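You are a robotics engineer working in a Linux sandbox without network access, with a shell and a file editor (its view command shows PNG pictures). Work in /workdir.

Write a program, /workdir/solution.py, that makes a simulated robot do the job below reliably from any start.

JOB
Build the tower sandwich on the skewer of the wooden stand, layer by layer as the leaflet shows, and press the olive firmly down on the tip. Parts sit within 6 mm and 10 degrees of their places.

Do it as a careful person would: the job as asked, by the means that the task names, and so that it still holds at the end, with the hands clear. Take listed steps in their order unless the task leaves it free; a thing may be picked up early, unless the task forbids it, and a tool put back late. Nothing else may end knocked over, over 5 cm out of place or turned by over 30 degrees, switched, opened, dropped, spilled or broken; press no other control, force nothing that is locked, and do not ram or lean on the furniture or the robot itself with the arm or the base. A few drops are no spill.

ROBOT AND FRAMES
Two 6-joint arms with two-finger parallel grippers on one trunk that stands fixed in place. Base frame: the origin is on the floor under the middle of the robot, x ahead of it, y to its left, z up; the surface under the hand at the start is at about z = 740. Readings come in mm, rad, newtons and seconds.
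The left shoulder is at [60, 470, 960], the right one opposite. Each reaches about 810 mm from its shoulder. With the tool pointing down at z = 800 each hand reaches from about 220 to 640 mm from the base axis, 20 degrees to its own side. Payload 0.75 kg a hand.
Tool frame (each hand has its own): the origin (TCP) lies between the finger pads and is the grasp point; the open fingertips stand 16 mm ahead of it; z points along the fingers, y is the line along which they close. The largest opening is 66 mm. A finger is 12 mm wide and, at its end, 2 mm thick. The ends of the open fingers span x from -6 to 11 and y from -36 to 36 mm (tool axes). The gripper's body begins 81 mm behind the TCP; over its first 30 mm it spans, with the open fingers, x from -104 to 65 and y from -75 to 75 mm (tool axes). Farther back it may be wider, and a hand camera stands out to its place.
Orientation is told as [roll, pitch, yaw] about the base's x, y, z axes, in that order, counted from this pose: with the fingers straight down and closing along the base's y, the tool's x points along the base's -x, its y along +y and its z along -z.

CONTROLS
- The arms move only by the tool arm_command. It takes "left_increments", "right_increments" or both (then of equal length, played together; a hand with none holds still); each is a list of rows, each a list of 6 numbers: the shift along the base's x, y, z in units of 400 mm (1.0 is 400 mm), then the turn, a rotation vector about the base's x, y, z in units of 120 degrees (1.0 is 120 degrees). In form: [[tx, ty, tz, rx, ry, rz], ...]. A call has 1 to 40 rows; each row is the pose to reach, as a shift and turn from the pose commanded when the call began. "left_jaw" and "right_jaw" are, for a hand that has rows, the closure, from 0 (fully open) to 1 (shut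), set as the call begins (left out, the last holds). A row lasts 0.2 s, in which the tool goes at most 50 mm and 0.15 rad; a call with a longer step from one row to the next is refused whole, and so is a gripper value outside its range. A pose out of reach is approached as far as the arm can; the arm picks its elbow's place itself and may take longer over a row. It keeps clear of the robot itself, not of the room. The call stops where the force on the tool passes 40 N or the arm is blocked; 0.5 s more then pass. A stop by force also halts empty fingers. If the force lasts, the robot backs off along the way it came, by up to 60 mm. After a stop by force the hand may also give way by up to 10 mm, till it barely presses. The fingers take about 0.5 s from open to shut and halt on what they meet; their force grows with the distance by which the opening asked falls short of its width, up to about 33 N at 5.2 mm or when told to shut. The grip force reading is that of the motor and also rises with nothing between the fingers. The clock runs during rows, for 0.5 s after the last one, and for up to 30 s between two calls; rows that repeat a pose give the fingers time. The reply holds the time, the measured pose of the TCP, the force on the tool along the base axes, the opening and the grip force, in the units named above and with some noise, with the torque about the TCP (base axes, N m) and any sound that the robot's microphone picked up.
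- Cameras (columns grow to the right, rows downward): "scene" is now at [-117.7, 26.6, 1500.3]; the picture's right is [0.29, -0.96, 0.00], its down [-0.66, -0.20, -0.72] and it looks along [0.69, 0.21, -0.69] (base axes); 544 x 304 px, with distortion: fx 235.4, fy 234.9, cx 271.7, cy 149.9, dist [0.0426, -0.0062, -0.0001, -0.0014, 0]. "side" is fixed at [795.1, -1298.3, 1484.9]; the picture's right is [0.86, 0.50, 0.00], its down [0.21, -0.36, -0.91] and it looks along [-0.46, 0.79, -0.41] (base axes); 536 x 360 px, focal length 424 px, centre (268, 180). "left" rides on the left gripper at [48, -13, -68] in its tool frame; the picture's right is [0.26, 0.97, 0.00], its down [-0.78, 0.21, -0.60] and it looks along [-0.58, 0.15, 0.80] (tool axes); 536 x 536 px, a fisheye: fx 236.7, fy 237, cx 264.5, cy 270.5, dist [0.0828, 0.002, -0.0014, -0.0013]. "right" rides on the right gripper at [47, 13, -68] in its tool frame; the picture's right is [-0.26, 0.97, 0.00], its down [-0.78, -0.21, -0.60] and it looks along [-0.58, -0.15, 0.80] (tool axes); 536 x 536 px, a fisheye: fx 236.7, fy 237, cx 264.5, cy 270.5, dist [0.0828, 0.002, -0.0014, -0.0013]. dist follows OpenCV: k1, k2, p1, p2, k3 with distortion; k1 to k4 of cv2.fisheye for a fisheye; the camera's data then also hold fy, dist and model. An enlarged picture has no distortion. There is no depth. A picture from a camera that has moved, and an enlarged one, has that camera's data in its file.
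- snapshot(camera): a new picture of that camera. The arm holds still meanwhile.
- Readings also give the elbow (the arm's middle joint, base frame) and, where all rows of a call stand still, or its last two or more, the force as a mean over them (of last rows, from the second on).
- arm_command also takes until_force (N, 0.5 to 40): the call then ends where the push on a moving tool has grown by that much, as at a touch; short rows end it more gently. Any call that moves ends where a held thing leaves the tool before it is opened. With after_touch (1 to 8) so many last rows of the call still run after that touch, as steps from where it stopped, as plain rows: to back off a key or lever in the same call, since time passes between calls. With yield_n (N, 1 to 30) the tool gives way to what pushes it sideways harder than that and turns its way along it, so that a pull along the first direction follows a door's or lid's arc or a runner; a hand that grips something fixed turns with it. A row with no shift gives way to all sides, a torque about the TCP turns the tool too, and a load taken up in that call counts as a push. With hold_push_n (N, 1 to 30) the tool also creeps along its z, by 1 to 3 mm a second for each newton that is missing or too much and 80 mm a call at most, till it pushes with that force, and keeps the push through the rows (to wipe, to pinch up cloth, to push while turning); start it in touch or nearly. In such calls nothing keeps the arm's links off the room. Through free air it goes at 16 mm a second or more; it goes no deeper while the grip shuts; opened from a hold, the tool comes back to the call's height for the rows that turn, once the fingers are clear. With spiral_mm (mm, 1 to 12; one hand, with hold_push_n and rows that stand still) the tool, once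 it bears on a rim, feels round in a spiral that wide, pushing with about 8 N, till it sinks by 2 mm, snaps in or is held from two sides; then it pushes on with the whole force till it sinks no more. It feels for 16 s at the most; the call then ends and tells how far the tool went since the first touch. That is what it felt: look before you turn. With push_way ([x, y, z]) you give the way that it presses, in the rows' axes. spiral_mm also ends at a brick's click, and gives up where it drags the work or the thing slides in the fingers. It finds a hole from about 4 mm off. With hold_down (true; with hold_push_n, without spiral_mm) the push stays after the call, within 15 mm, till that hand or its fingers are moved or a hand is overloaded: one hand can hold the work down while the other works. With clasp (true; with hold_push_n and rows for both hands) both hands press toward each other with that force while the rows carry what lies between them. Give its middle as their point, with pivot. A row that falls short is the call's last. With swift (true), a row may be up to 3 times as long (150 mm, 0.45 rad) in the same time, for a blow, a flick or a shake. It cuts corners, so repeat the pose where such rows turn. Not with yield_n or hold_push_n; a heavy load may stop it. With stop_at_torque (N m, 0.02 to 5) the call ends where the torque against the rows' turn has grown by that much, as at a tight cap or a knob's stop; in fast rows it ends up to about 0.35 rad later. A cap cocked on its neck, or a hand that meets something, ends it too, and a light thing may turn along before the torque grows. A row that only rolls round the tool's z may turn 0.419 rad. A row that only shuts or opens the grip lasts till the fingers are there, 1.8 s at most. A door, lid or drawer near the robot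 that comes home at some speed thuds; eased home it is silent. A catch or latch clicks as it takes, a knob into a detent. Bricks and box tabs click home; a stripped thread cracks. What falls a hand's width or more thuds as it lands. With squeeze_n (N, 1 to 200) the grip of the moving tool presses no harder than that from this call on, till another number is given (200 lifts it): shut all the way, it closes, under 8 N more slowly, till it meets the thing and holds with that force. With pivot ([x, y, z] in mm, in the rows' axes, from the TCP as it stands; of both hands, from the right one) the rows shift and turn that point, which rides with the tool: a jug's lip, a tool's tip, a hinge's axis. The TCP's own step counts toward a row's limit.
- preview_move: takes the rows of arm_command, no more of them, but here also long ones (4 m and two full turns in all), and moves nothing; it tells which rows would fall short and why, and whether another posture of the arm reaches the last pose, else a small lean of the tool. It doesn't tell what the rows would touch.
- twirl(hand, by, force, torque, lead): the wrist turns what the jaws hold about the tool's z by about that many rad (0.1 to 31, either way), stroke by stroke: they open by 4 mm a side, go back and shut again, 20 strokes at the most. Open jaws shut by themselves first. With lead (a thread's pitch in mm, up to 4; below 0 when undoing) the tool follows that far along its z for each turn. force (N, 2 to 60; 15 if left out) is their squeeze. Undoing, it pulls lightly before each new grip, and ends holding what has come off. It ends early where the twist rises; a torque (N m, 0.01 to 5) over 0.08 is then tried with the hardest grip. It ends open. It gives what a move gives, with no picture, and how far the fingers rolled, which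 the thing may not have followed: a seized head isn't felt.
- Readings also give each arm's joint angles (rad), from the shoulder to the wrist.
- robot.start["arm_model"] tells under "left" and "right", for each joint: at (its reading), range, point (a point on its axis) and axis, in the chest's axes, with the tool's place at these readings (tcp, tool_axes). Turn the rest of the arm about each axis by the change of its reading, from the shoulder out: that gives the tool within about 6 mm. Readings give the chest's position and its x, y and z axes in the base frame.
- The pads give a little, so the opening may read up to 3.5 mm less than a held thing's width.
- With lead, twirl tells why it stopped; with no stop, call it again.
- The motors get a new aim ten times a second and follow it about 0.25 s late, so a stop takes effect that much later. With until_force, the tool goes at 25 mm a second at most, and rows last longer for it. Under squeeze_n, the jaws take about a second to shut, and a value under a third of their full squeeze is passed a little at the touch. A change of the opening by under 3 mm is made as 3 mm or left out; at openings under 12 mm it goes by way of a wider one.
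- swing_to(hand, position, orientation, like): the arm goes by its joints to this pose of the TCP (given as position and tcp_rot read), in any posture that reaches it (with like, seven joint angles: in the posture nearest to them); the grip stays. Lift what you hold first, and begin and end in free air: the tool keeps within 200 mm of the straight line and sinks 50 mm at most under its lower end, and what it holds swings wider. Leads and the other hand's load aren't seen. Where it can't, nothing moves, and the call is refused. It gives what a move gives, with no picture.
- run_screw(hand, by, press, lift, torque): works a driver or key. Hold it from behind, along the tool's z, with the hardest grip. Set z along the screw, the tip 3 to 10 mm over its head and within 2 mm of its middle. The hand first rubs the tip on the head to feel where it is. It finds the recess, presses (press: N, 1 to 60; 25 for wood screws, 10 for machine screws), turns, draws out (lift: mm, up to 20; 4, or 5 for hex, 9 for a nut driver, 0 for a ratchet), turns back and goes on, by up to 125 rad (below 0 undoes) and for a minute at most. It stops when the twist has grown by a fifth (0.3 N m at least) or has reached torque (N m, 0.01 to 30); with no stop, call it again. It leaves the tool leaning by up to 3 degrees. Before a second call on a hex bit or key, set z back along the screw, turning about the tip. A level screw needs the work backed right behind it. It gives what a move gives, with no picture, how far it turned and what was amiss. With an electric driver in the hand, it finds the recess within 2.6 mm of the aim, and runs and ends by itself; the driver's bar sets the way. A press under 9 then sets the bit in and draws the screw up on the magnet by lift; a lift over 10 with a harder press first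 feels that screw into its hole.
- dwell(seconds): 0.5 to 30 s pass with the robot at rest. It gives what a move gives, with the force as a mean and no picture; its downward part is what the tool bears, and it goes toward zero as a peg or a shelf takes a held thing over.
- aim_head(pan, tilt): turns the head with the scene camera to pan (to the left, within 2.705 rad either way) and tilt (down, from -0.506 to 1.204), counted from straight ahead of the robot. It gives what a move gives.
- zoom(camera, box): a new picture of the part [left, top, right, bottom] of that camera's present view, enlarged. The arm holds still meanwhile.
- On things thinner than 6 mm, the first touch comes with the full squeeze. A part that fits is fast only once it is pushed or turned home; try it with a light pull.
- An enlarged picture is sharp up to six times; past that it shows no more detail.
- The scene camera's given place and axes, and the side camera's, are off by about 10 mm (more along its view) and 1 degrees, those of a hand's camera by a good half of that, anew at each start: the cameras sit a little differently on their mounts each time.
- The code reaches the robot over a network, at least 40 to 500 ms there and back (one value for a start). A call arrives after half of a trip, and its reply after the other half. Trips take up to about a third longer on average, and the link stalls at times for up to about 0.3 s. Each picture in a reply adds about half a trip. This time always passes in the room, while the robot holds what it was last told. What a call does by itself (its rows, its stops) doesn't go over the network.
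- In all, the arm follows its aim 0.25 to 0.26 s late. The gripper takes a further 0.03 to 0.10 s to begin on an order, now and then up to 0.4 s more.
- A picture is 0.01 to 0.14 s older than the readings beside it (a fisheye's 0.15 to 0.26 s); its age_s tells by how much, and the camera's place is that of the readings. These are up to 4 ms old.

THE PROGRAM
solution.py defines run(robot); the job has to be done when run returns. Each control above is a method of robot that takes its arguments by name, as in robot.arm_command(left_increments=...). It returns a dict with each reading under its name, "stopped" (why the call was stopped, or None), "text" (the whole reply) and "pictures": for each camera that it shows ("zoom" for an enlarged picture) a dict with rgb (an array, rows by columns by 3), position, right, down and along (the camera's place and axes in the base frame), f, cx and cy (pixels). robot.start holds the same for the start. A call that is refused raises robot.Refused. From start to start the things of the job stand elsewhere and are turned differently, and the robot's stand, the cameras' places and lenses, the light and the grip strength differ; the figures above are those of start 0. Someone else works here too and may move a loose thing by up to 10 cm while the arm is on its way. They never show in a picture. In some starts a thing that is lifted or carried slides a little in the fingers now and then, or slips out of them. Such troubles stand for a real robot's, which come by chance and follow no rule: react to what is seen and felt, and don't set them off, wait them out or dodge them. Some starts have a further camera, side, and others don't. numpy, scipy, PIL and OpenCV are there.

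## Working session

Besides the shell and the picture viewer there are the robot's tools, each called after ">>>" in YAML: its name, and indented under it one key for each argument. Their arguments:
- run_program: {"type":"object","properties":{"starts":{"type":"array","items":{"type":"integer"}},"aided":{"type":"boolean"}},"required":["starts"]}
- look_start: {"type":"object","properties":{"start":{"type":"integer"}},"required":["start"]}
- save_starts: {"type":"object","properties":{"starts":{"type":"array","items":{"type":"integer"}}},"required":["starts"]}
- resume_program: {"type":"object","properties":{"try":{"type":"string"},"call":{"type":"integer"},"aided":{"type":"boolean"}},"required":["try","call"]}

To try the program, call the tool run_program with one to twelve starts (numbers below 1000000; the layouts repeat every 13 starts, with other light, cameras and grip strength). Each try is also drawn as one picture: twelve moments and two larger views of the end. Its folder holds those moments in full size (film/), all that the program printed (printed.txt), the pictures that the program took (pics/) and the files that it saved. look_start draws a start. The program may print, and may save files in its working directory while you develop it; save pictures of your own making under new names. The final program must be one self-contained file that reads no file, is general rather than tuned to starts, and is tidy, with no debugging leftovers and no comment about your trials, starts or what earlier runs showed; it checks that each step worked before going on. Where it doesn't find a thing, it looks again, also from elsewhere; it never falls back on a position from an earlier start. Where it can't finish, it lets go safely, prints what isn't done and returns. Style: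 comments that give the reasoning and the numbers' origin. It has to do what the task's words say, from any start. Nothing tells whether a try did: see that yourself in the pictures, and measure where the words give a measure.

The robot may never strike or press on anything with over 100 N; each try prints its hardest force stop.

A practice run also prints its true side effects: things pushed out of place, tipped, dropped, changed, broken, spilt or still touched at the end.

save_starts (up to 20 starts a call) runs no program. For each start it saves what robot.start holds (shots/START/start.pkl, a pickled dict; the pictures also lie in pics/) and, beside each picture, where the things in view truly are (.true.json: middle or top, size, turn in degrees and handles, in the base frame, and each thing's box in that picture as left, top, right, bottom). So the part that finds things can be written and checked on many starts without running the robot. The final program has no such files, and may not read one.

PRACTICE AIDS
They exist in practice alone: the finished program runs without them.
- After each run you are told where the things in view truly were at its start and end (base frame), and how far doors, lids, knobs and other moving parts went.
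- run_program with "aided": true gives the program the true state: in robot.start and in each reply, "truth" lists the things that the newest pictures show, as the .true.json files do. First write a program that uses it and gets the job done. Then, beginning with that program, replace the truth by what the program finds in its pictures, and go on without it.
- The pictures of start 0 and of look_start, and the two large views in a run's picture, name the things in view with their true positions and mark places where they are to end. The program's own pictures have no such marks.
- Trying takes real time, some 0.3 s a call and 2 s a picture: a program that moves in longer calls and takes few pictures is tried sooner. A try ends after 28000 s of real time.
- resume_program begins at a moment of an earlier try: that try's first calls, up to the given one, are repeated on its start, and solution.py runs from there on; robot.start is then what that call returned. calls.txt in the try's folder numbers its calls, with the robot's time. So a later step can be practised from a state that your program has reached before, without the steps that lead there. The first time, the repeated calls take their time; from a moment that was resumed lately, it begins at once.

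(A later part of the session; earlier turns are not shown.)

```bash
cd /workdir; cat dev/parts/p3*
```

```text
# ---------------------------------------------------------------- finding things

def is_square(kind):
    return kind.corner < kind.width / 2


def is_stout(kind):
    """Whether a thing can also lie on its side."""
    return kind.height > 0.6 * kind.width


def chamfer_of(kind):
    """Depth of the chamfer at the ends of a thing's hole."""
    return 0 if kind is CHERRY else 1.2


@cache
def vertices(kind):
    """Points on a thing's convex surface, in its own frame; its hole runs along z."""
    steps = 5 if is_square(kind) else 12
    arc = np.concatenate([np.linspace(0, np.pi / 2, steps) + i * np.pi / 2 for i in range(4)])
    middles = np.repeat([[1, 1], [-1, 1], [-1, -1], [1, -1]], steps, axis=0)
    rings = []
    # Cherry tomato and olive are ellipsoids whose ends are cut off.
    slopes = np.linspace(0, 0.9, 6) if kind in (CHERRY, OLIVE) else np.linspace(0, np.pi / 2, 3)
    for slope in slopes:
        inset = kind.bevel[0] * (1 - np.cos(slope)) / (1 - np.cos(slopes[-1]))
        level = kind.height / 2 - kind.bevel[1] * (1 - np.sin(slope) / np.sin(slopes[-1]))
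        ring = (middles * (kind.width / 2 - kind.corner)
                + np.c_[np.cos(arc), np.sin(arc)] * (kind.corner - inset))
        rings += [np.c_[ring, np.full(len(ring), side * level)] for side in (-1, 1)]
    return np.vstack(rings)


class Blob:
    """A connected patch of colour in a picture."""

    def __init__(self, picture, window, mask):
        self.picture, self.window, self.mask = picture, window, mask
        self.corner = np.array([window[1].start, window[0].start])
        self.area = mask.sum()
        self.middle = np.array(ndimage.center_of_mass(mask))[::-1] + self.corner
        self.depth = ndimage.distance_transform_edt(np.pad(mask, 1))[1:-1, 1:-1]
        inner = picture.rgb[window][self.depth > 0.3 * self.depth.max()]
        self.hsv = cv2.cvtColor(np.median(inner, axis=0)[None, None], cv2.COLOR_RGB2HSV)[0, 0]

    def colour_cost(self, kind, white=None):
        """Squared distance from a kind's colour, in units of the cameras' spread."""
        hue, saturation, brightness = kind.colour
        cost = (((self.hsv[0] - hue + 180) % 360 - 180) / (3 + 0.1 * hue)) ** 2
        cost += ((self.hsv[1] - saturation) / 0.09) ** 2
        return cost + ((np.log(self.hsv[2] / white / brightness) / 0.2) ** 2 if white else 0)

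    @cached_property
    def hole(self):
        """Pixel of the middle of the dark hole, or None. Side walls and toast's stripes are dark
        too, but only the hole is bright all round: it is a pit that could be filled with light."""
        value = self.picture.smooth[self.window].max(axis=2)
        filled, before = np.where(self.depth > 0.2 * self.depth.max() + 1, value.max(), value), None
        while not np.array_equal(filled, before):
            filled, before = np.maximum(cv2.erode(filled, np.ones((3, 3))), value), filled
        pit = 1 - (value + 1) / (filled + 1)
        if pit.max() < 0.3:
            return None
        weight = np.clip(pit / pit.max() - 0.2, 0, 0.4)
        parts = ndimage.label(weight > 0)[0]
        weight *= parts == parts.ravel()[pit.argmax()]
        return np.array(ndimage.center_of_mass(weight))[::-1] + self.corner

    @cached_property
    def rim(self):
        """Pixels of the outline, each moved to the steepest change of colour across it."""
        contours = cv2.findContours(np.pad(self.mask, 1).astype(np.uint8), cv2.RETR_EXTERNAL,
                                    cv2.CHAIN_APPROX_NONE)[0]
        line = max(contours, key=len)[:, 0] - 1.0 + self.corner
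        line = ndimage.gaussian_filter1d(line, 1.5, axis=0, mode="wrap")
        along = np.roll(line, -2, axis=0) - np.roll(line, 2, axis=0)
        pick = slice(None, None, len(line) // 150 + 1)
        line, normal = line[pick], unit(along[pick, ::-1] * [-1, 1] + 1e-9)
        reach = np.linspace(-1, 1, 21) * max(3.5, np.sqrt(self.area) / 35)
        profile = self.picture.sample(line[:, None] + normal[:, None] * reach[:, None],
                                      self.picture.smooth)
        slope = np.linalg.norm(profile[:, 2:] - profile[:, :-2], axis=2)
        weight = np.maximum(slope - 0.7 * slope.max(axis=1, keepdims=True), 0) + 1e-9
        line = line + normal * (weight @ reach[1:-1] / weight.sum(axis=1))[:, None]
        sharp = slope.max(axis=1) > 6  # the rim of a reflection is no edge
        return line[sharp & self.picture.shows(line, 5)]


def find_blobs(picture, mask=None, least=60):
    labels = ndimage.label(ndimage.binary_fill_holes(picture.vivid if mask is None else mask))[0]
    patches = [(window, labels[window] == number + 1)
               for number, window in enumerate(ndimage.find_objects(labels))]
    return [Blob(picture, window, patch) for window, patch in patches if patch.sum() >= least]


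def silhouette(picture, points):
    """Mask of what a convex body covers in a picture."""
    mask = np.zeros(picture.rgb.shape[:2], np.uint8)
    cv2.fillConvexPoly(mask, cv2.convexHull(picture.project(points).round().astype(np.int32)), 1)
    return mask > 0


def outside_hull(points, corners):
    """Signed distance of 2-D points from the convex hull of some corners."""
    hull = corners[cv2.convexHull(corners.astype(np.float32), returnPoints=False)[:, 0]]
    edges = np.roll(hull, -1, axis=0) - hull
    lengths = np.linalg.norm(edges, axis=1)
    real = lengths > 1e-3
    normals = edges[real, ::-1] * [1, -1] / lengths[real, None]
    return (points @ normals.T - np.sum(normals * hull[real], axis=1)).max(axis=1)


def mouth_of(kind, frame, eye):
    """Where the hole looks dark: at the foot of the nearer chamfer."""
    facing = np.sign((eye - frame[:3, 3]) @ frame[:3, 2])
    return frame[:3, 3] + frame[:3, 2] * facing * (kind.height / 2 - chamfer_of(kind))


class Outline:
    """A blob's rim and hole, as rays against which a thing's pose is measured."""

    def __init__(self, blob, near, with_hole=True):
        picture = blob.picture
        self.eye = picture.frame[:3, 3]
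        self.range = np.linalg.norm(near - self.eye)
        ahead = (near - self.eye) / self.range
        across = unit(np.cross(ahead, np.eye(3)[np.argmin(np.abs(ahead))]))
        self.axes = np.array([across, np.cross(ahead, across), ahead]).T
        self.points = self.flatten(picture.rays(blob.rim))
        self.hole = None if blob.hole is None else self.flatten(picture.rays(blob.hole))[0]
        # An edge is good to half a pixel, and no thing is shaped truer than to 0.3 mm.
        self.noise = np.hypot(0.5 * self.range / picture.focal[0], 0.3)
        # Neighbouring rim points err alike, so a whole rim counts as 30 measurements.
        self.weights = np.r_[np.full(len(self.points), 30 / len(self.points)), [3 * with_hole] * 2]

    def flatten(self, directions):
        local = directions @ self.axes
        return local[:, :2] * (self.range / np.maximum(local[:, 2:], 1e-3))

    def misses(self, kind, frame):
        """How far each rim point lies outside the silhouette, and the hole off its place,
        in units of their noise."""
        rim = outside_hull(self.points, self.flatten(place(frame, vertices(kind)) - self.eye))
        if kind in (OLIVE, PLATE):  # they have no hole on top
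            hole = np.zeros(2)
        elif self.hole is None:  # it should show within about 50 degrees of its axis
            hole = np.full(2, 20 * max(abs(frame[:3, 2] @ self.axes[:, 2]) - 0.65, 0))
        else:
            hole = (self.hole - self.flatten(mouth_of(kind, frame, self.eye)[None] - self.eye)[0])
            hole = hole / (0.5 + self.noise)
        return np.r_[rim / self.noise, hole]


def fit_pose(kind, prior, outlines, spread, contacts=lambda frame: np.zeros(3)):
    """The pose whose silhouettes fit best, and the misfit (0: perfect, over 1: poor).

    `spread` is how far each of the six parts of the pose may be from `prior`;
    `contacts` gives three misses of a pose against what the thing rests on.
    """
    spread = np.array(spread, float)
    weights = np.concatenate([outline.weights for outline in outlines])

    def misses(step):
        frame = nudged(prior, step)
        return np.concatenate([o.misses(kind, frame) for o in outlines] + [contacts(frame)])

    step, probe = np.zeros(6), np.array([0.05] * 3 + [0.002] * 3)
    for scale in (12, 8, 5, 3, 2, 2, 1.5, 1.5, 1.5, 1.5):  # outliers count less and less
        miss = misses(step)
        slopes = np.array([misses(step + change) - miss for change in np.diag(probe)]).T / probe
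        trust = np.r_[weights / (1 + (miss[:-3] / scale) ** 2) ** (1 if scale > 2 else 2), 1, 1, 1]
        stiffness = slopes.T @ (slopes * trust[:, None]) + np.diag(spread ** -2)
        damping = np.diag([0.02] * 3 + [20] * 3)
        step = step - np.linalg.solve(stiffness + damping,
                                      slopes.T @ (trust * miss) + step / spread ** 2)
    return nudged(prior, step), np.average(np.log1p(misses(step)[:-3] ** 2), weights=weights)


class Piece:
    """A thing of a known kind and its pose; z of the pose runs along the hole."""

    def __init__(self, kind, frame, blob=None):
        self.kind, self.frame, self.blob = kind, frame, blob

    @property
    def middle(self):
        return self.frame[:3, 3]

    @property
    def axis(self):
        return self.frame[:3, 2]

    @property
    def tilt(self):
        return np.arccos(min(abs(self.axis[2]), 1))

    @property
    def surface(self):
        return place(self.frame, vertices(self.kind))

    def __str__(self):
        return "%s at (%.0f, %.0f, %.0f)" % (self.kind.name, *self.middle)


# A way to rest: on which box, how tilted and toward which headings, and leaning on which other box.
Attitude = namedtuple("Attitude", "handicap floor tilt headings prop")


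def attitudes(kind, supports, on_level):
    """The ways a thing can rest on the supports, with its middle on a line of sight."""
    ways = []
    for floor in supports:
        spot = on_level(floor.top + kind.height / 2)
        props = [box for box in supports if box.top > floor.top + 3]
        outside = sideways([floor] + props, spot)
        if outside[0] > 8 or np.any(outside[1:] < -8):
            continue
        handicap = 0.2 * (floor.top > BOARD_Z)
        ways.append(Attitude(handicap, floor, 0, [0], None))
        if is_stout(kind):  # seen aslant, an upright olive has the outline of one that lies
            ways.append(Attitude(handicap + (0.5 if kind is OLIVE else 0.1), floor, np.pi / 2,
                                 np.arange(8) * np.pi / 8, None))
        for prop, apart in zip(props, outside[1:]):
            if apart < 0.7 * kind.width + 8:
                slope = sideways([prop], spot + np.eye(3)[:2])[:, 0] - apart
                ways += [Attitude(handicap + 0.1, floor, tilt, [np.arctan2(slope[1], slope[0])], prop)
                         for tilt in (0.4, 0.8)]
    return ways


def contacts_of(kind, way, frame):
    """How far a pose is from standing on its floor, and from having its prop's edge in the plane
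    of its underside, in units of what is allowed: 0.1 mm, 0.5 mm and 0.02 rad."""
    middle, axis = frame[:3, 3], frame[:3, 2]
    afloat = place(frame, vertices(kind))[:, 2].min() - way.floor.top
    if not way.prop:
        return np.array([afloat / 0.1, 0, 0])
    outward, along, _ = turn(2, way.headings[0]).T
    edge = middle - sideways([way.prop], middle)[0] * outward + (way.prop.top - middle[2]) * UP
    askew = axis @ along / (0.2 if way.prop.corner else 0.02)  # on a round edge it can roll
    return np.array([afloat / 0.1, ((middle - edge) @ axis - kind.height / 2) / 0.5, askew])


def unrest(kind, frame, way, supports):
    """By how many mm a pose hangs beside its floor, reaches into a support, or misses its prop."""
    surface = place(frame, vertices(kind))
    sunk = np.minimum(-sideways(supports, surface), np.array(supports)[:, 6] - surface[:, 2:]).max()
    return max(sideways([way.floor], frame[:3, 3])[0], sunk, abs(contacts_of(kind, way, frame)[1]) / 2)


def explain(kind, outlines, supports):
    """The likeliest resting pose of a thing of this kind with these outlines, and its misfit."""
    eye, ahead = outlines[0].eye, outlines[0].axes[:, 2]

    def on_level(height):
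        return eye + ahead * (height - eye[2]) / ahead[2]

    found = [(np.inf, None)]
    for way in attitudes(kind, supports, on_level):
        starts, ground = [], way.floor.top
        for heading in way.headings:
            for spin in np.arange(6) * np.pi / 12 if is_square(kind) else [0]:
                rotation = turn(2, heading) @ turn(1, way.tilt) @ turn(2, spin)
                starts.append(pose(rotation, on_level(ground - (vertices(kind) @ rotation[2]).min())))
        start = min(starts, key=lambda frame: np.abs(outlines[0].misses(kind, frame)[:-2]).mean())
        sway = 0.3 if way.prop else 0.001
        frame, misfit = fit_pose(kind, start, outlines, [30, 30, 10, sway, sway, 1],
                                 partial(contacts_of, kind, way))
        found.append((misfit + way.handicap + 0.15 * max(unrest(kind, frame, way, supports) - 2, 0), frame))
    misfit, frame = min(found, key=lambda entry: entry[0])
    return frame, misfit


def identify(blobs, wanted, white, supports):
    """Share the wanted kinds out among the blobs by colour, size and shape."""
    worst = 45
    costs, pieces = np.full((len(blobs), len(wanted)), worst, float), {}
    for row, blob in enumerate(blobs):
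        if len(blob.rim) < 15:
            continue
        outline = Outline(blob, blob.picture.on_level(blob.middle, BOARD_Z + 2)[0])
        size = np.ptp(outline.points, axis=0).max()
        for kind in dict.fromkeys(wanted):
            cost = blob.colour_cost(kind, white)
            if cost < 25 and 0.7 < size / max(kind.width, kind.height) < 1.7:
                frame, misfit = explain(kind, [outline], supports)
                pieces[row, kind] = Piece(kind, frame, blob)
                costs[row, [other == kind for other in wanted]] = min(cost + 12 * misfit, worst)
    return [pieces[row, wanted[column]] for row, column in zip(*linear_sum_assignment(costs))
            if costs[row, column] < worst]


def part_from(picture, patch, apart):
    """Cut a piece out of a patch of colour in which it has merged with what it lies on or by.
    `apart` is each pixel's distance in mm from where it is expected, below zero within."""
    labels = np.select([~patch, apart > 0, apart > -5], [cv2.GC_BGD, cv2.GC_PR_BGD, cv2.GC_PR_FGD], cv2.GC_FGD)
    labels = cv2.grabCut(picture.smooth[::2, ::2].clip(0, 255).astype(np.uint8), np.uint8(labels[::2, ::2]),
                         None, None, None, 4, cv2.GC_INIT_WITH_MASK)[0]
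    kept = np.float32((labels == cv2.GC_FGD) | (labels == cv2.GC_PR_FGD))
    return ndimage.binary_opening(cv2.resize(kept, patch.shape[::-1]) > 0.5, np.ones((7, 7)))


def outline_of(picture, piece, leeway):
    """A piece's outline in a close picture, within `leeway` mm of where it is expected."""
    scale = picture.focal[0] / np.linalg.norm(piece.middle - picture.frame[:3, 3])
    expected = silhouette(picture, piece.surface)
    apart = (ndimage.distance_transform_edt(~expected) - ndimage.distance_transform_edt(expected)) / scale

    def best_blob(mask):
        blobs = [blob for blob in find_blobs(picture, mask, expected.sum() / 4) if len(blob.rim) > 20]
        if not blobs:
            raise Trouble(f"the {piece.kind.name} isn't where it should be")
        return max(blobs, key=lambda blob: expected[blob.window][blob.mask].sum())

    # Glossy sides mirror the board, and are then pale but bright.
    pale = (picture.tinge > 0.5) & (picture.smooth.max(axis=2) > 0.6 * picture.white)
    pale = ndimage.binary_opening(pale, np.ones((7, 7)))
    alike = picture.hue_apart(piece.kind.colour[0]) < 14 + 0.5 * piece.kind.colour[0]
    patch = ndimage.binary_fill_holes((picture.vivid | pale) & alike & (apart < leeway))
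    blob = best_blob(patch)
    if np.mean(apart[blob.window][blob.mask] > leeway - 2) > 0.005:
        note("  merged")  # DEV
        blob = best_blob(part_from(picture, patch, apart))
    ray = picture.rays(blob.middle)[0]
    # From straight above one sees through the hole of a flat piece, so it needn't be dark.
    return Outline(blob, picture.frame[:3, 3] + ray * picture.focal[0] / scale, is_stout(piece.kind))
```

```bash
cd /workdir; cat dev/parts/p4* dev/parts/p5*
```

```text
# ---------------------------------------------------------------- moving

WIDEST = 66  # the fingers' largest opening

# An obstacle: an upright prism from the floor to `top`, with rounded corners.
Box = namedtuple("Box", "x y yaw half_x half_y corner top")


def post(x, y, radius, top):
    return Box(x, y, 0, radius, radius, radius, top)


# What the arms refuse to enter of the robot's own body: its base plate and two pillars.
BODY = [Box(0, 0, 0, 200, 900, 0, 828), post(60, 470, 115, 1000), post(60, -470, 115, 1000)]


def box_around(piece):
    kind, top = piece.kind, piece.surface[:, 2].max()
    if piece.tilt > 0.15:
        reach = np.linalg.norm((piece.surface - piece.middle)[:, :2], axis=1).max()
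        return post(*piece.middle[:2], reach, top)
    yaw = np.arctan2(piece.frame[1, 0], piece.frame[0, 0])
    return Box(*piece.middle[:2], yaw, kind.width / 2, kind.width / 2, kind.corner, top)


def sideways(boxes, points):
    """Level distance of each point from each box (last axis); negative inside."""
    x, y, yaw, half_x, half_y, corner, _ = np.array(boxes).T
    dx, dy = points[..., 0, None] - x, points[..., 1, None] - y
    a = np.abs(dx * np.cos(yaw) + dy * np.sin(yaw)) - half_x + corner
    b = np.abs(dy * np.cos(yaw) - dx * np.sin(yaw)) - half_y + corner
    return np.hypot(np.maximum(a, 0), np.maximum(b, 0)) + np.minimum(np.maximum(a, b), 0) - corner


def clearance(boxes, centres, radii, table=True):
    """Least gap between a set of balls (or each of a stack of sets) and the boxes or table."""
    side, above = sideways(boxes, centres), centres[..., 2, None] - np.array(boxes)[:, 6]
    apart = np.where((side > 0) & (above > 0), np.hypot(side, above), np.maximum(side, above))
    floor = centres[..., 2] - TABLE_Z if table else np.inf
    return (np.minimum(apart.min(axis=-1), floor) - radii).min(axis=-1)


# The hand as the other hand's camera shows it, in the tool frame. A finger is a wedge; each
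# section gives z, its span along x, and its span outward from the fingertip's inner face.
FINGER = [(14.7, -2.5, 8, 0, 2), (8, -5.5, 9.5, 0.7, 5.5), (0, -9, 11, 1.5, 9),
          (-12, -14, 13.5, 2.5, 15), (-30, -23, 18, 4, 24), (-50, -31, 28, 6, 29),
          (-68, -24, 20, 6, 29)]
# Balls (x, y, z, radius) of the left hand: rail, hand camera, wrist, and the block on its back.
PALM = ([(-3, y, -88, 24) for y in range(-57, 58, 19)] + [(53, -13, -82, 13), (30, -8, -85, 10)]
        + [(-15, 0, -118, 30), (-15, 0, -155, 32), (0, 0, -195, 35)]
        + [(-55, 0, -122, 16)] + [(-90, y, -114, 23) for y in (-12, 0, 12)])


@cache
def hand_balls(sign, opening):
    """Balls (x, y, z, radius in the tool frame) that fill the hand; sign is +1 for the left."""
    balls = [(x, sign * y, z, radius) for x, y, z, radius in PALM]
    for z, back, front, inner, outer in FINGER:
        radius = (outer - inner) / 2
        balls += [(x, side * (opening / 2 + inner + radius), z, radius)
                  for x in (back + radius, front - radius) for side in (-1, 1)]
    return np.array(balls, float)


class Link:
    """The robot, its latest readings, and the sounds that it has heard."""

    def __init__(self, robot):
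        self.robot, self.readings, self.sounds = robot, robot.start, ""
        self.tints = {name: tint_of(data["rgb"]) for name, data in robot.start["pictures"].items()}

    def command(self, name, **arguments):
        try:
            self.readings = getattr(self.robot, name)(**arguments)
        except self.robot.Refused as refusal:
            raise Trouble(f"the robot refused {name}: {refusal}") from refusal
        self.sounds += str(self.readings.get("heard", ""))
        return self.readings["stopped"]

    def picture(self, camera, box=None):
        if box is None:
            data = self.robot.snapshot(camera=camera)["pictures"][camera]
        else:
            data = self.robot.zoom(camera=camera, box=[int(v) for v in box])["pictures"]["zoom"]
        return Picture(data, self.tints[camera])


class Arm:
    """One arm. Poses handed in and out are true ones, as far as the calibration knows."""

    # The unknown errors and their likely sizes: six joints' zeros, sag of the four loaded
    # joints (rad per m of lever), the place and tilt of the arm's foot, the camera's place and aim.
    SPREAD = np.array([0.02, 0.02, 0.02, 0.05, 0.05, 0.05, 0.005, 0.006, 0.01, 0.01,
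                       1, 1, 2, 0.005, 0.005, 5, 5, 5, 0.012, 0.012, 0.012])
    LONGEST_ROW = np.array([49, 0.145])  # the robot allows 50 mm and 0.15 rad
    STRIDE = np.array([36, 0.12])  # per row, on long moves
    # By so much, at the least, friction lets each joint stay behind its aim.
    FRICTION = np.array([0.002, 0.016, 0.005, 0.002, 0.003, 0.002])

    def __init__(self, link, side):
        self.link, self.side, self.sign = link, side, 1 if side == "left" else -1
        start = link.robot.start
        self.chain = Chain(start["arm_model"][side], np.array(start["chest position"]))
        self.errors = np.zeros(len(self.SPREAD))
        self.lead = np.zeros(6)  # how far each joint's aim is ahead of it
        self.lens = Picture(start["pictures"][side], link.tints[side])
        self.mount = np.linalg.inv(self.read) @ self.lens.given
        self.held = None  # the piece in the fingers, with its pose in the tool frame
        self.mishaps = []  # the tool's poses in which a step of the present layer has failed

    def reading(self, name):
        return self.link.readings[f"{self.side}_{name}"]

    @property
    def read(self):
        rotation = Rotation.from_euler("xyz", self.reading("tcp_rot")).as_matrix()
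        return pose(rotation @ TOOL_DOWN, self.reading("position"))

    @property
    def angles(self):
        """The joints' own readings are coarser than the tool's, so they only tell the posture."""
        coarse, fine = self.chain.from_readings(self.reading("joint angles")), self.chain.inverse(self.read)
        return fine if np.abs(fine - coarse).max() < 0.05 else coarse

    @property
    def tool(self):
        return self.correction(self.angles, self.errors) @ self.read

    def joint_errors(self, angles, errors):
        return errors[:6] + np.r_[0, errors[6:10], 0] * self.chain.levers(angles)

    def foot_error(self, errors):
        shoulder = self.chain.shoulder
        return pose(from_rotvec([*errors[13:15], 0]), shoulder + errors[10:13]) @ pose(position=-shoulder)

    @staticmethod
    def mount_error(errors):
        return pose(from_rotvec(errors[18:21]), errors[15:18])

    def correction(self, angles, errors):
        """Takes a pose that is read at these angles to the true one."""
        true = self.foot_error(errors) @ self.chain.forward(angles + self.joint_errors(angles, errors))
        return true @ np.linalg.inv(self.chain.forward(angles))

    @property
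    def camera(self):
        """The hand camera's true pose in the tool frame."""
        return self.mount @ self.mount_error(self.errors)

    def angles_for(self, tool):
        """The angles to be read when the tool is truly at this pose (or stack of poses)."""
        true = self.chain.inverse(np.linalg.inv(self.foot_error(self.errors)) @ tool)
        return true - self.joint_errors(true - self.errors[:6], self.errors)

    def slack(self, angles):
        """How far the posture is from the joints' stops, a straight elbow and a straight wrist."""
        low = np.maximum(self.chain.low + 0.03, [-1.9, 0, 0.38, -2.8, 0.2, -2.9])
        high = np.minimum(self.chain.high - 0.05, [1.9, 2.3, 2.6, 2.8, 2.1, 2.9])
        return np.nan_to_num(np.minimum(angles - low, high - angles), nan=-1).min(axis=-1)

    def clearance(self, boxes, angles, opening=None, table=True):
        """Least gap of hand and forearm from the boxes at these angles (or stack). With no
        opening given, the hand is taken as it is, with what it holds."""
        balls = hand_balls(self.sign, round(opening or self.reading("width")))
        if self.held and not opening:
            balls = np.vstack([balls, [*self.held.middle, 0.6 * self.held.kind.width]])
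        tool, joints, _ = self.chain.links(angles + self.joint_errors(angles, self.errors))
        share = np.linspace(0, 1, 9)[:, None]
        forearm = joints[..., 2, None, :] * (1 - share) + joints[..., 4, None, :] * share
        centres = np.concatenate([place(tool, balls[:, :3]), forearm], axis=-2)
        centres = place(self.foot_error(self.errors), centres)
        return clearance(boxes, centres, np.r_[balls[:, 3], [45] * len(share)], table)

    def follow(self, path, rest=3, opening=None, **options):
        """Move through these angles, a row each, then rest so that the soft joints settle.

        The rows are reckoned from where the tool has got to, which cancels its sag. A joint that
        turns back has its aim carried across the friction at once. Returns why it stopped, if so.
        """
        path = np.array([self.angles, *path])
        start, aims = self.chain.forward(path[0] + self.lead), []
        for before, after in zip(path, path[1:]):
            self.lead = np.clip(self.lead + 10 * (after - before), -self.FRICTION, self.FRICTION)
            last = aims[-1] if aims else start
            step = gap(last, self.chain.forward(after + self.lead))
            parts = int(np.max(np.linalg.norm(step.reshape(2, 3), axis=1) / self.LONGEST_ROW)) + 1
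            aims += [nudged(last, step * (part + 1) / parts) for part in range(parts)]
        aims += [aims[-1] if aims else start] * rest
        if opening is not None:
            options[f"{self.side}_jaw"] = float(np.clip(1 - opening / WIDEST, 0, 1))
        while aims:
            steps = [gap(start, aim) for aim in aims[:40]]
            # A row's turn is told from the call's start, and must stay below half a circle.
            count = next((i for i, s in enumerate(steps) if np.linalg.norm(s[3:]) > 2.9), 40)
            rows = np.array(steps[:count]) / ([400] * 3 + [np.radians(120)] * 3)
            stopped = self.link.command("arm_command", **options,
                                        **{f"{self.side}_increments": rows.tolist()})
            if stopped:
                return stopped
            start, aims = aims[len(rows) - 1], aims[len(rows):]
        return None

    def line(self, start, end, stride):
        """Angles along a straight line between two poses."""
        step = gap(start, end)
        size = max(np.linalg.norm(step[:3]) / stride, np.linalg.norm(step[3:]) / self.STRIDE[1])
        shares = np.linspace(0, 1, int(size) + 2)[1:]
        return self.angles_for(np.array([nudged(start, step * share) for share in shares]))

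    def glide(self, target, stride=15, **options):
        """Go straight to a near pose."""
        path = self.line(self.tool, target, stride)
        if self.slack(path).min() < min(self.slack(self.angles), 0) - 0.1:
            raise Trouble(f"the {self.side} arm can't reach that far")
        self.arrive(target, self.follow(path, **options))

    def arrive(self, target, stopped):
        """Check a move. The soft joints end up to 15 mm off; more than 30 means it fell short."""
        if stopped:
            raise Trouble(f"the {self.side} arm {stopped}")
        if np.linalg.norm(gap(target, self.tool)[:3]) > 30:
            raise Trouble(f"the {self.side} arm fell short of its aim")

    def settle(self, target, level=1.0, height=1.5, **options):
        """Go straight to a near pose, and correct what the joints' friction leaves over."""
        for _ in range(4):
            self.glide(target, **options)
            off = gap(target, self.tool)
            if np.linalg.norm(off[:2]) < level and abs(off[2]) < height:
                return
        if np.linalg.norm(off[:2]) > level + 2 or abs(off[2]) > height + 4:
            raise Trouble(f"the {self.side} arm doesn't get to its aim")

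    def sweep(self, start, end, fineness=1):
        """Angles along an even move of all joints, a row's stride apart."""
        shares = np.linspace(0, 1, 9)[:, None]
        tools = self.chain.forward(start + (end - start) * shares)
        shift = np.linalg.norm(np.diff(tools[:, :3, 3], axis=0), axis=1).max()
        twist = np.linalg.norm(np.diff(tools[:, :3, :3], axis=0), axis=(1, 2)).max() / np.sqrt(2)
        rows = max(8 * shift / self.STRIDE[0], 8 * twist / self.STRIDE[1],
                   np.abs(end - start).max() / 0.15)
        return start + (end - start) * np.linspace(0, 1, int(rows * fineness) + 2)[1:, None]

    def route(self, goal, boxes, margin):
        """Corner postures of a short way to the goal that keeps a margin from the boxes."""
        start = self.angles
        ends = self.clearance(boxes, np.array([start, goal]))
        body = min(self.clearance(BODY, np.array([start, goal]), table=False).min() - 1, 5)

        def cost(a, b):
            """A leg's length, and a fine for each mm by which it comes too near."""
            angles = self.sweep(a, b, 2)
            tips, room = self.chain.forward(angles)[:, :3, 3], self.clearance(boxes, angles)
            if room.min() < min(*ends, 8) - 3 or self.clearance(BODY, angles, table=False).min() < body:
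                return np.inf
            # The ends may be closer to things than the margin, which builds up from there.
            needed = np.min([np.linalg.norm(tips - self.chain.forward(end)[:3, 3], axis=1) * 0.25
                             + there - 1 for end, there in zip((start, goal), ends)], axis=0)
            return length(a, b) + max(np.max(np.minimum(needed, margin) - room), 0)

        def length(a, b):  # the weights tell roughly how far each joint moves the hand
            return np.linalg.norm((b - a) * [3, 3, 2, 0.5, 1, 0.3])

        def detours(angles):
            tool = self.chain.forward(angles)
            inward = np.r_[unit((self.chain.shoulder - tool[:3, 3])[:2]), 0]
            asides = [back * inward for back in (0, 60, 140, 240)] + [
                side * np.cross(UP, inward) for side in (-140, -60, 60, 140)]
            found = self.chain.inverse(np.array([
                shifted(tool, up * UP + aside) for up in (0, 40, 90, 160, 240, 340) for aside in asides]))
            return [(angles, 0)] + [(via, cost(angles, via)) for via in found[1:][self.slack(found[1:]) > 0]]

        firsts, lasts, best, way = detours(start), detours(goal), np.inf, None
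        pairs = [(first + last + length(a, b), a, b) for a, first in firsts for b, last in lasts]
        for least, a, b in sorted(pairs, key=lambda pair: pair[0]):
            if least >= best:
                break
            total = least - length(a, b) + cost(a, b)
            if total < best:
                best, way = total, [start, a, b, goal]
        if way is None:
            raise Trouble(f"the {self.side} arm finds no free way")
        return way

    def travel(self, target, boxes, margin=20, **options):
        """Go to a far pose, round the boxes."""
        goal = self.angles_for(target)
        if self.slack(goal) < -0.02:
            raise Trouble(f"the {self.side} arm can't reach that pose")
        for _ in range(3):
            way, path = self.route(goal, boxes, margin), []
            for a, b in zip(way, way[1:]):
                if a is not b:  # a repeated pose keeps the trailing arm from cutting the corner
                    path += path[-1:] + list(self.sweep(a, b))
            stopped = self.follow(path, **options)
            if stopped or np.linalg.norm(gap(target, self.tool)[:3]) < 30:
                break
            # A call ends at a row that is out of reach: draw the hand in a little and go on.
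            self.follow([self.angles + [0, 0.1, 0.15, 0, 0, 0]], rest=0)
        self.arrive(target, stopped)

    def look(self, point=None, radius=0):
        """A picture from the hand; enlarged round a ball if one is given."""
        box = None
        if point is not None:
            self.lens.frame = self.tool @ self.camera
            middle = self.lens.project(point)[0]
            half = 250 * np.arctan2(radius, np.linalg.norm(point - self.lens.frame[:3, 3]))
            half = np.clip(half, 45, 200)  # a box of 90 px is the sharp limit of six times
            middle = np.clip(middle, half, self.lens.size - half)
            box = np.r_[middle - half, middle + half]
        picture = self.link.picture(self.side, box)
        picture.angles = self.angles
        self.relocate(picture)
        return picture

    def relocate(self, picture):
        picture.frame = (self.correction(picture.angles, self.errors) @ picture.given
                         @ self.mount_error(self.errors))


# ---------------------------------------------------------------- calibration

SCENE_SPREAD = np.array([12, 12, 12, 0.02, 0.02, 0.02])  # the scene camera's likely error


def top_of(piece):
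    return mouth_of(piece.kind, piece.frame, piece.middle + UP)


def viewpoints(arm, marks, boxes, count, draw, close=False):
    """Clear postures, as unlike each other as may be, from which many marks can be seen.

    Before the calibration the readings may be 30 mm off, so the hand stays high and plain.
    The `close` postures are like those in which it grips and threads.
    """
    tries = 8000
    spots = np.c_[draw(260, 680, tries), draw(-430, 600, tries), draw(790, 1080, tries)]
    heading = np.arctan2(*(spots - arm.chain.shoulder).T[1::-1])
    if close:
        tools = pose(leaning(draw(-np.pi, np.pi, tries), draw(-1, -0.4, tries)), spots)
    else:
        tools = pose(leaning(heading + draw(-1.5, 1.5, tries), draw(-0.3, 0.85, tries)), spots)
    angles = arm.angles_for(tools)
    usable = arm.slack(angles) > 0.1
    tools, angles = tools[usable], angles[usable]
    in_tool = place(np.linalg.inv(tools), marks) - arm.mount[:3, 3]
    in_view = angle_between(in_tool, arm.mount[:3, 2]) < 0.95
    # The fingers hide what lies to the sides, ahead of the line to their tips.
    in_view &= (np.abs(in_tool[..., 1]) < 0.25 * np.linalg.norm(in_tool, axis=-1)) | (
        in_tool[..., 0] > -0.4 * in_tool[..., 2])
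    seen = np.sum(in_view & (np.linalg.norm(in_tool, axis=-1) < 420), axis=1)
    room = np.concatenate([arm.clearance(boxes, part) for part in np.array_split(angles, 20)])
    seen[room < (30 if close else 60)] = 0
    seen[arm.clearance(BODY, angles, table=False) < 15] = 0
    good = np.flatnonzero(seen >= min(5, np.sort(seen)[-4 * count]))
    features = np.c_[angles[good] * [1.5, 2, 2, 1, 1.5, 0.7], tools[good, 2, 3] / 150]
    chosen = [np.argmax(seen[good])]
    while len(chosen) < count:
        apart = np.linalg.norm(features[:, None] - features[chosen], axis=2)
        chosen.append(np.argmax(apart.min(axis=1)))
    tour, here = [], arm.angles
    while chosen:
        nearest = min(chosen, key=lambda i: np.abs(angles[good[i]] - here).sum())
        chosen.remove(nearest)
        tour.append(tools[good[nearest]])
        here = angles[good[nearest]]
    return tour


def only_holes(picture):
    """The picture with its holes found. Its pixels are let go, as four dozen would fill 400 MB."""
    picture.holes = [blob for blob in find_blobs(picture, least=110) if blob.area < 16000
                     and blob.hole is not None and picture.shows(blob.hole[None], 15)[0]]
    del picture.rgb, picture.smooth, picture.tinge, picture.vivid
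    return picture


def match_holes(picture, pieces, marks, search):
    """Pairs (blob, mark). With `search`, the camera's aim may be far off and is found first."""
    blobs = picture.holes
    if not blobs:
        return []
    rays = picture.rays(np.array([blob.hole for blob in blobs]))
    wanted = unit(marks - picture.frame[:3, 3])
    alike = np.array([[blob.colour_cost(piece.kind) < 12 for piece in pieces] for blob in blobs])
    turns, gate = [np.eye(3)], 0.012
    if search:
        near = alike & (angle_between(rays[:, None], wanted) < 0.25)
        turns += [from_rotvec(np.cross(rays[i], wanted[j])) for i, j in np.argwhere(near)]
        gate = 0.08
    tables = [np.where(alike, angle_between((rays @ r.T)[:, None], wanted), 9) for r in turns]
    best = min(tables, key=lambda table: np.minimum(table.min(axis=1), gate).sum())
    return [(blobs[i], j) for i, j in enumerate(best.argmin(axis=1))
            if best[i, j] < gate and best[:, j].argmin() == i]


def calibrate(arms, views, mosaic, pieces):
    """Fit the arms' errors so that all pictures agree on where the pieces' holes are.

    `views` holds each arm's pictures. Returns the scene camera's error, and for each arm
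    how many sightings agree with the result.
    """
    first_marks = np.array([top_of(piece) for piece in pieces])
    level = np.array([piece.tilt < 0.05 for piece in pieces])
    scene_rays = mosaic.bearings(np.array([piece.blob.hole for piece in pieces]))
    spread = np.r_[Arm.SPREAD, Arm.SPREAD, SCENE_SPREAD, [20, 20, 8] * len(pieces)]
    size = len(Arm.SPREAD)

    def unpack(x):
        x = x * spread
        return (x[:2 * size].reshape(2, size), x[2 * size:2 * size + 6],
                first_marks + x[2 * size + 6:].reshape(-1, 3))

    def misses(x):
        errors, scene, marks = unpack(x)
        # A hole's middle is found to a quarter of a fisheye's pixel, or 1 mrad, and to 0.2 mm.
        groups = []
        for arm, own, (angles, given, number, mark, rays) in zip(arms, errors, sightings):
            frames = (arm.correction(angles, own) @ given @ arm.mount_error(own))[number]
            local = np.einsum("ni,nij->nj", marks[mark] - frames[:, :3, 3], frames[:, :3, :3])
            noise = np.hypot(0.001, 0.2 / np.linalg.norm(local, axis=1, keepdims=True))
            groups.append((unit(local) - rays) / noise)
        frame = nudged(mosaic.given, scene)
        groups.append((unit((marks - frame[:3, 3]) @ frame[:3, :3]) - scene_rays) / 0.0005)
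        # Level pieces lie on the board or the table, whose heights are known. That binds them
        # only loosely at first, as the overview may have taken the one for the other.
        return groups + [(marks - first_marks)[level, 2:] / (3 if search else 0.4)]

    def residuals(x, trust):
        return np.concatenate([(m * t).ravel() for m, t in zip(misses(x), trust)] + [x])

    x = np.zeros(len(spread))
    for search, scales in ((True, (60, 30, 12)), (True, (20, 8, 4)), (False, (6, 3)),
                           (False, (3, 2.5, 2.5))):
        sightings = []
        for group in views:
            rows = [(number, mark, picture.bearings(blob.hole)[0])
                    for number, picture in enumerate(group)
                    for blob, mark in match_holes(picture, pieces, unpack(x)[2], search)]
            if len(rows) < 10:
                return np.zeros(6), [0, 0]
            sightings.append((np.array([p.angles for p in group]),
                              np.array([p.given for p in group]), *map(np.array, zip(*rows))))
        for scale in scales:
            trust = [1 / (1 + np.sum(m ** 2, axis=1, keepdims=True) / scale ** 2)
                     for m in misses(x)]
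            trust = [t * min(1, 4 / scale) for t in trust]
            x = least_squares(residuals, x, args=(trust,), max_nfev=3).x
        for arm, errors, group in zip(arms, unpack(x)[0], views):
            arm.errors = errors
            for picture in group:
                arm.relocate(picture)
    global DEV; DEV = (unpack(x), misses(x), sightings)  # DEV
    return unpack(x)[1], [np.sum(np.linalg.norm(m, axis=1) < 3) for m in misses(x)[:2]]
```

```bash
cd /workdir; cat dev/parts/p6* dev/parts/p7*
```

```text
# ---------------------------------------------------------------- the table

def strongest_edge(grey, picture, origin, heading, offsets, half_length, sweep, height):
    """Search lines on the table, across `heading`, for a fall in brightness along it.

    Returns the best heading for each offset and the median fall along that line.
    """
    falls = []
    headings = heading + np.arange(-sweep, sweep + 1e-6, 0.005)
    for angle in headings:
        ahead, along = turn(2, angle).T[:2]
        grid = (np.r_[origin[:2], height] + offsets[:, None, None] * ahead
                + np.linspace(-half_length, half_length, 41)[:, None] * along)
        before, after = (picture.sample(picture.project((grid + side * ahead).reshape(-1, 3))
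                                        .reshape(len(offsets), -1, 2), grey) for side in (-2, 2))
        falls.append(np.median(before - after, axis=1))
    return headings[np.argmax(falls, axis=0)], np.max(falls, axis=0)


def find_board(mosaic, inside):
    """The board as a box: going out from a point on it, the first long fall in brightness."""
    grey, middle, yaw, halves = mosaic.smooth.mean(axis=2), np.r_[inside[:2], 0], 0.0, []
    for quarter, half_length in ((0, 250), (1, 110)):
        reach = []
        for heading in (yaw + quarter * np.pi / 2, yaw + quarter * np.pi / 2 + np.pi):
            offsets = np.arange(20.0, 640)
            headings, falls = strongest_edge(grey, mosaic, middle, heading, offsets, half_length,
                                             0 if reach or quarter else 0.15, BOARD_Z)
            first = np.argmax(falls > min(0.1 * mosaic.white, 0.7 * falls.max()))
            best = first + np.argmax(falls[first:first + 12])
            reach.append(offsets[best])
            if not quarter and len(reach) == 1:
                yaw = headings[best]
        middle = middle + turn(2, yaw)[:, quarter] * (reach[0] - reach[1]) / 2
        halves.append(sum(reach) / 2)
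    return Box(*middle[:2], yaw, *halves, 0, BOARD_Z)


def find_leaflet(mosaic, blobs):
    """The leaflet as boxes, from the tower printed in its middle and its lower edge."""
    towers = [b for b in blobs if b.area > 2500 and b.depth.max() < 45
              and (b.window[0].start < 15 or len(b.mask) > 110)]
    if not towers:
        return []
    tower = max(towers, key=lambda blob: blob.area)
    rim = mosaic.on_level(np.argwhere(tower.mask)[:, ::-1] + tower.corner, TABLE_Z)
    foot = rim[rim[:, 0] < rim[:, 0].min() + 20].mean(axis=0)
    offsets = np.arange(5.0, 70)
    headings, falls = strongest_edge(mosaic.smooth.mean(axis=2), mosaic, foot, np.pi, offsets,
                                     170, 0.5, TABLE_Z)
    yaw = headings[np.argmax(falls)] - np.pi
    back = turn(2, yaw)[:, 0]
    foot = foot - back * offsets[np.argmax(falls)]
    # A tent card 430 mm wide and 300 mm high whose face leans back by 100 mm: five steps.
    return [Box(*(foot + back * 110)[:2], yaw, 110 - 20 * step, 220, 0, TABLE_Z + 60 * (step + 1))
            for step in range(5)]


def grain_of(mosaic, stand, hidden):
    """Heading of the wood's grain: the lines along which the disc's brightness is most even."""
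    span = np.arange(-68.0, 69)
    offsets = np.stack(np.meshgrid(span, span), axis=-1)
    spots = place(pose(position=(*stand, PLATE_TOP)), np.pad(offsets.reshape(-1, 2), ((0, 0), (0, 1))))
    pixels = mosaic.project(spots).reshape(offsets.shape)
    skewer = mosaic.project([(*stand, PLATE_TOP), (*stand, TIP_Z)])
    across = unit(skewer[1] - skewer[0])[::-1] * [1, -1]
    wood = ((np.linalg.norm(offsets, axis=2) < 68) & (np.abs((pixels - skewer[0]) @ across) > 7)
            & (mosaic.sample(pixels, np.float32(hidden)) == 0))
    values = mosaic.sample(pixels).mean(axis=2) * wood
    # What changes more slowly than over 4 mm is shadow, not grain.
    shadow = ndimage.gaussian_filter(values, 4) / (ndimage.gaussian_filter(1.0 * wood, 4) + 1e-6)
    offsets, values = offsets[wood], np.clip(values - shadow, -5, 5)[wood]
    headings, contrasts = np.radians(np.arange(0, 180, 0.5)), []
    for heading in headings:
        line = np.round(offsets @ [-np.sin(heading), np.cos(heading)] / 2).astype(int) + 34
        means = np.bincount(line, values) / np.maximum(np.bincount(line), 1)
        contrasts.append(np.var(means[line]))
    return headings[np.argmax(contrasts)] + 0.03  # the grain slants by 2 degrees to the stand's axes


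# ---------------------------------------------------------------- hole and tip

def ring(radius, level=0.0, count=32):
    """Points of a circle round the z axis, and their outward directions."""
    outward = turn(2, np.arange(count) * 2 * np.pi / count)[:, :, 0]
    return outward * radius + level * UP, outward


def match_edges(picture, plane, points, outward, weights, reach, window=None, sharp=0.3):
    """The shift along a plane's x and y that lays an outline best on the picture's edges, and
    how well it then fits (0: no better than chance, 1: perfectly).

    Points and directions are in the plane's frame. The outline is wanted on an edge where its
    weight is above zero, and off any edge where it is below. A window gives the half axes of an
    ellipse outside of which no edge counts. A change by the share `sharp` in a mm is a clear edge.
    """
    pitch = 0.15
    eye = place(np.linalg.inv(plane), picture.frame[None, :3, 3])[0]
    flat = (eye + (points - eye) * eye[2] / (eye[2] - points[:, 2:]))[:, :2]
    low = flat.min(axis=0) - reach
    xs, ys = (np.arange(a, b + 1, pitch) for a, b in zip(low, flat.max(axis=0) + reach))
    grid = np.stack([*np.meshgrid(xs, ys, indexing="ij"), np.zeros((len(xs), len(ys)))], axis=-1)
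    pixels = picture.project(place(plane, grid.reshape(-1, 3))).reshape(len(xs), len(ys), 2)
    shade = np.log(picture.sample(pixels, picture.smooth) + 20)
    slopes = np.stack([ndimage.gaussian_filter(shade, (0.8, 0.8, 0), order=order) / pitch
                       for order in ((1, 0, 0), (0, 1, 0))], axis=-1)
    if window is not None:
        slopes[np.linalg.norm(grid[..., :2] / window, axis=2) > 1] = 0
    size = np.round(2 * np.array(reach) / pitch).astype(int) + 1
    scores = np.zeros(size)
    corners = np.round((flat - flat.min(axis=0)) / pitch).astype(int)
    for (i, j), (x, y), weight in zip(corners, unit(outward[:, :2]), weights):
        # Any clear edge counts alike, however strong; edges in the wrong direction are texture.
        across, along = np.moveaxis(np.tanh(np.linalg.norm(
            slopes[i:i + size[0], j:j + size[1]] @ np.float32([[x, -y], [y, x]]), axis=2) / sharp), 2, 0)
        scores += weight * (across - 0.6 * along * (weight > 0))
    scores = ndimage.gaussian_filter(scores / weights[weights > 0].sum(), 0.7)
    global SC; SC = scores  # DEV
    shifts = np.moveaxis(np.indices(size), 0, 2) * pitch - reach
    # Of fits that are about equally good, the smaller shift is the likelier.
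    best = np.unravel_index(np.argmax(scores - 0.07 * np.sum((shifts / reach) ** 2, axis=2)), size)
    return shifts[best], scores[best]


def sight_hole(picture, piece, squash, leeway):
    """A held piece's pose after the place of its hole in a picture, and how clear that is.

    The hole is 8 mm wide and ringed by a chamfer of 10.6 mm, or by the rim of the cherry tomato's
    flat of 16 mm. Like the whole piece it is squashed by the grip, along the piece's y.
    """
    scale, chamfer = np.array([1, squash, 1]), chamfer_of(piece.kind)
    (outer, outward), (inner, _) = ring((5.3 if chamfer else 8) * scale), ring(4 * scale, -chamfer)
    frame = piece.frame
    for reach in ((leeway, 4), (1, 1)):  # the second time with the perspective put right
        top = frame @ pose(position=UP * piece.kind.height / 2)
        shift, clarity = match_edges(picture, top, np.r_[outer, inner], np.r_[outward, outward] / scale,
                                     np.repeat([0.7, 1], len(outer)), reach)
        frame = frame @ pose(position=(*shift, 0))
    return Piece(piece.kind, frame), clarity


def sight_outline(picture, piece, squash, leeway):
    """The same for a piece that shows no hole, after its outline."""
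    eye = place(np.linalg.inv(piece.frame), picture.frame[None, :3, 3])[0]
    points = vertices(piece.kind) * [1, squash, 1]
    flat = eye + (points - eye) * eye[2] / (eye[2] - points[:, 2:])
    outward = ring(1)[1]
    rim = flat[np.argmax(flat @ outward.T, axis=0)]
    shift, clarity = match_edges(picture, piece.frame, rim, outward, np.ones(len(rim)), (leeway, 3))
    return Piece(piece.kind, piece.frame @ pose(position=(*shift, 0))), clarity


def sight_swing(picture, piece, squash):
    """The pose after the piece's swing between the pads, and how clear that is. It shows in where
    the hole's lower end is seen, against a plain ground, within its upper one."""
    depth = piece.kind.height - 2 * chamfer_of(piece.kind)
    mouth = piece.frame @ pose(position=UP * depth / 2)
    points, outward = ring(4 * np.array([1, squash, 1]), -depth)
    eye = place(np.linalg.inv(mouth), picture.frame[None, :3, 3])[0]
    far = outward @ unit(eye * [1, 1, 0]) < -0.5  # the upper rim hides the rest
    shift, clarity = match_edges(picture, mouth, points[far], outward[far], np.ones(far.sum()),
                                 (0.3 * depth, 0.15 * depth), window=(3.5, 3.5 * squash), sharp=0.8)
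    # Only a ball can also swing sideways.
    swing = np.array([shift[1] * (piece.kind is CHERRY), -shift[0], 0]) * (1 / depth + 1 / eye[2])
    return Piece(piece.kind, mouth @ pose(from_rotvec(swing)) @ pose(position=-UP * depth / 2)), clarity


def sight_tip(picture, near, leeway):
    """The skewer's x and y from a picture taken aslant from above, and how clear that is.

    Chrome mirrors the room, so only its shape tells: a shaft 5 mm thick that narrows over its
    last 8 mm to a flat of 2.2 mm. An outline has calm outside it, unlike the streaks within.
    """
    for reach in (leeway, 1):
        across = unit(np.cross(np.r_[near, 0] - picture.frame[:3, 3], UP))
        depths = np.tile(np.arange(2.0, 17), 2)[:, None]
        sides = np.repeat([across, -across], len(depths) // 2, axis=0)
        shaft = sides * np.minimum(1.1 + 1.4 * depths / 8, 2.5) - depths * UP
        flat, round_ = ring(1.1, count=16)
        beyond = round_ @ np.cross(UP, across) > 0
        calm, calm_way = np.r_[shaft, flat[beyond]], np.r_[sides, round_[beyond]]
        weights = np.r_[np.ones(len(shaft) + len(flat)), np.full(len(calm), -0.5)]
        shift, clarity = match_edges(picture, pose(position=(*near, TIP_Z)),
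                                     np.r_[shaft, flat, calm + 0.8 * calm_way],
                                     np.r_[sides, round_, calm_way], weights, (reach, reach), sharp=0.6)
        near = near + shift
    return near, clarity


# ---------------------------------------------------------------- choosing a grip

PINCH = np.array([2.7, 0, 10])  # the point between the pads at which a piece's middle is held
FINGERTIP = np.array([[-2.2, 0, 15.7], [7.7, 0, 15.7]])  # the corners of a finger's end
# A lean is the angle between the fingers and a piece's hole; below zero, the hand camera is on the
# upper side. At -0.7 rad it looks down the hole and passes the skewer by 10 mm, while the block on
# the hand's back is still 19 mm over the board.
BEST_LEAN = -0.7
THREADING_LEANS = (BEST_LEAN, -0.75, -0.66, -0.55, -0.35, -0.87)
FLAT_LEANS = (-1.0, -1.17)  # for the stout pieces at the top, which may be lying on their sides
# At the end of the arm's reach, only a narrow range of leans and headings will do.
CARRYING_LEANS = (-0.7, -0.55, -0.8, -0.3, 0, 0.3, 0.6, 0.7, 0.76, 0.82, 0.9, 1.0, 1.17)
HOVER = 45  # the hand looks at a piece from this far over the pose in which it grips it

# A way to grip: `frame` is the piece's pose, turned about its hole to face the hand. On a relay
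# the piece is only moved to a better spot. From a cost of 100 on, it can't be done.
Grip = namedtuple("Grip", "cost piece arm lean frame relay", defaults=[None] * 4 + [False])
NO_GRIP = Grip(100)


def hand_on(kind, lean):
    """Tool pose in a piece's frame. The fingertips end 2 mm short of the piece's underside,
    so that they touch neither the board nor the layer below."""
    rotation = leaning(0, lean)
    depth = -((FINGERTIP - PINCH) @ rotation[2]).min()
    return pose(rotation, max(0, depth + 2 - kind.height / 2) * UP - rotation @ PINCH)


def opening_for(kind):
    return min(kind.width + 14, WIDEST)


def raised(tool, height):
    """The pose (or stack) lifted as steeply as the open fingers can pass a piece's sides."""
    closing = tool[..., :3, 1]
    return pose(tool[..., :3, :3], tool[..., :3, 3] + height * unit(UP - closing * closing[..., 2:]))


def path_costs(arm, paths, ground, things, opening):
    """Cost of each of some paths (poses along the second axis); infinite if it can't be run.

    The fingertips are meant to come near the `ground`, but should keep off the `things`.
    """
    angles = arm.angles_for(paths)
    slack = arm.slack(angles).min(axis=1)
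    costs = np.where(slack > 0, 2 * np.maximum(1 - slack / 0.3, 0) ** 2, np.inf)
    for mishap in arm.mishaps:  # from another side, glare and background are different
        near = np.linalg.norm(paths[..., :3, 3] - mishap[:3, 3], axis=-1) < 60
        alike = np.linalg.norm(paths[..., :3, :3] - mishap[:3, :3], axis=(-2, -1)) < 0.8
        costs += 2 * np.any(near & alike, axis=1)
    usable = np.flatnonzero(slack > 0)
    if len(usable):
        room = arm.clearance(things, angles[usable], opening, table=False).min(axis=1)
        free = (room > 2) & (arm.clearance(ground + BODY, angles[usable], opening).min(axis=1) > 1.2)
        costs[usable] += np.where(free, 5 * np.maximum(1 - room / 12, 0) ** 2, np.inf)
    return costs


def reach_costs(arm, kind, tools, ground, things):
    """Cost of coming down to each of some tool poses with the fingers open."""
    paths = np.stack([raised(tools, height) for height in (0, 12, 27, HOVER)], axis=1)
    return path_costs(arm, paths, ground, things, opening_for(kind))


def grips_on(arm, piece, lean, table, relay=False):
    """The ways in which an arm can grip a piece where it lies."""
    if is_square(piece.kind):  # by two sides; closing, the jaws turn it by what they are askew
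        turns = [(side * np.pi / 2 + skew, 60 * skew ** 2)
                 for side in range(4) for skew in (0, -0.1, 0.1, -0.2, 0.2, -0.3, 0.3)]
    else:
        turns = [(heading, 0) for heading in np.radians(np.arange(0, 360, 4))]
    ends = [(piece.frame, 0)]
    if piece.tilt > 1 and piece.kind is not OLIVE:  # on its side, either end may come up
        ends.append((piece.frame @ pose(turn(0, np.pi)), 0))
    if piece.tilt > 1 and is_stout(piece.kind) and relay:  # at worst, it is moved as it lies
        ends.append((pose(position=piece.middle), 10))
    frames = np.array([end @ pose(turn(2, heading)) for end, _ in ends for heading, _ in turns])
    handicaps = np.array([first + second for _, first in ends for _, second in turns])
    # With the jaws closing aslant, one finger would push the piece along the board.
    handicaps = handicaps + 10 * frames[:, 2, 1] ** 2
    things = table.things(piece)
    beneath = [box for box in things if box.top < piece.surface[:, 2].max() - 3
               and clearance([box], piece.surface, 0, table=False) < 4]
    costs = handicaps + 4 * abs(lean - BEST_LEAN) + reach_costs(
        arm, piece.kind, frames @ hand_on(piece.kind, lean), [table.board] + beneath,
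        [box for box in things if box not in beneath])
    return [Grip(cost, piece, arm, lean, frame, relay)
            for cost, frame in zip(costs, frames) if cost < np.inf]
```

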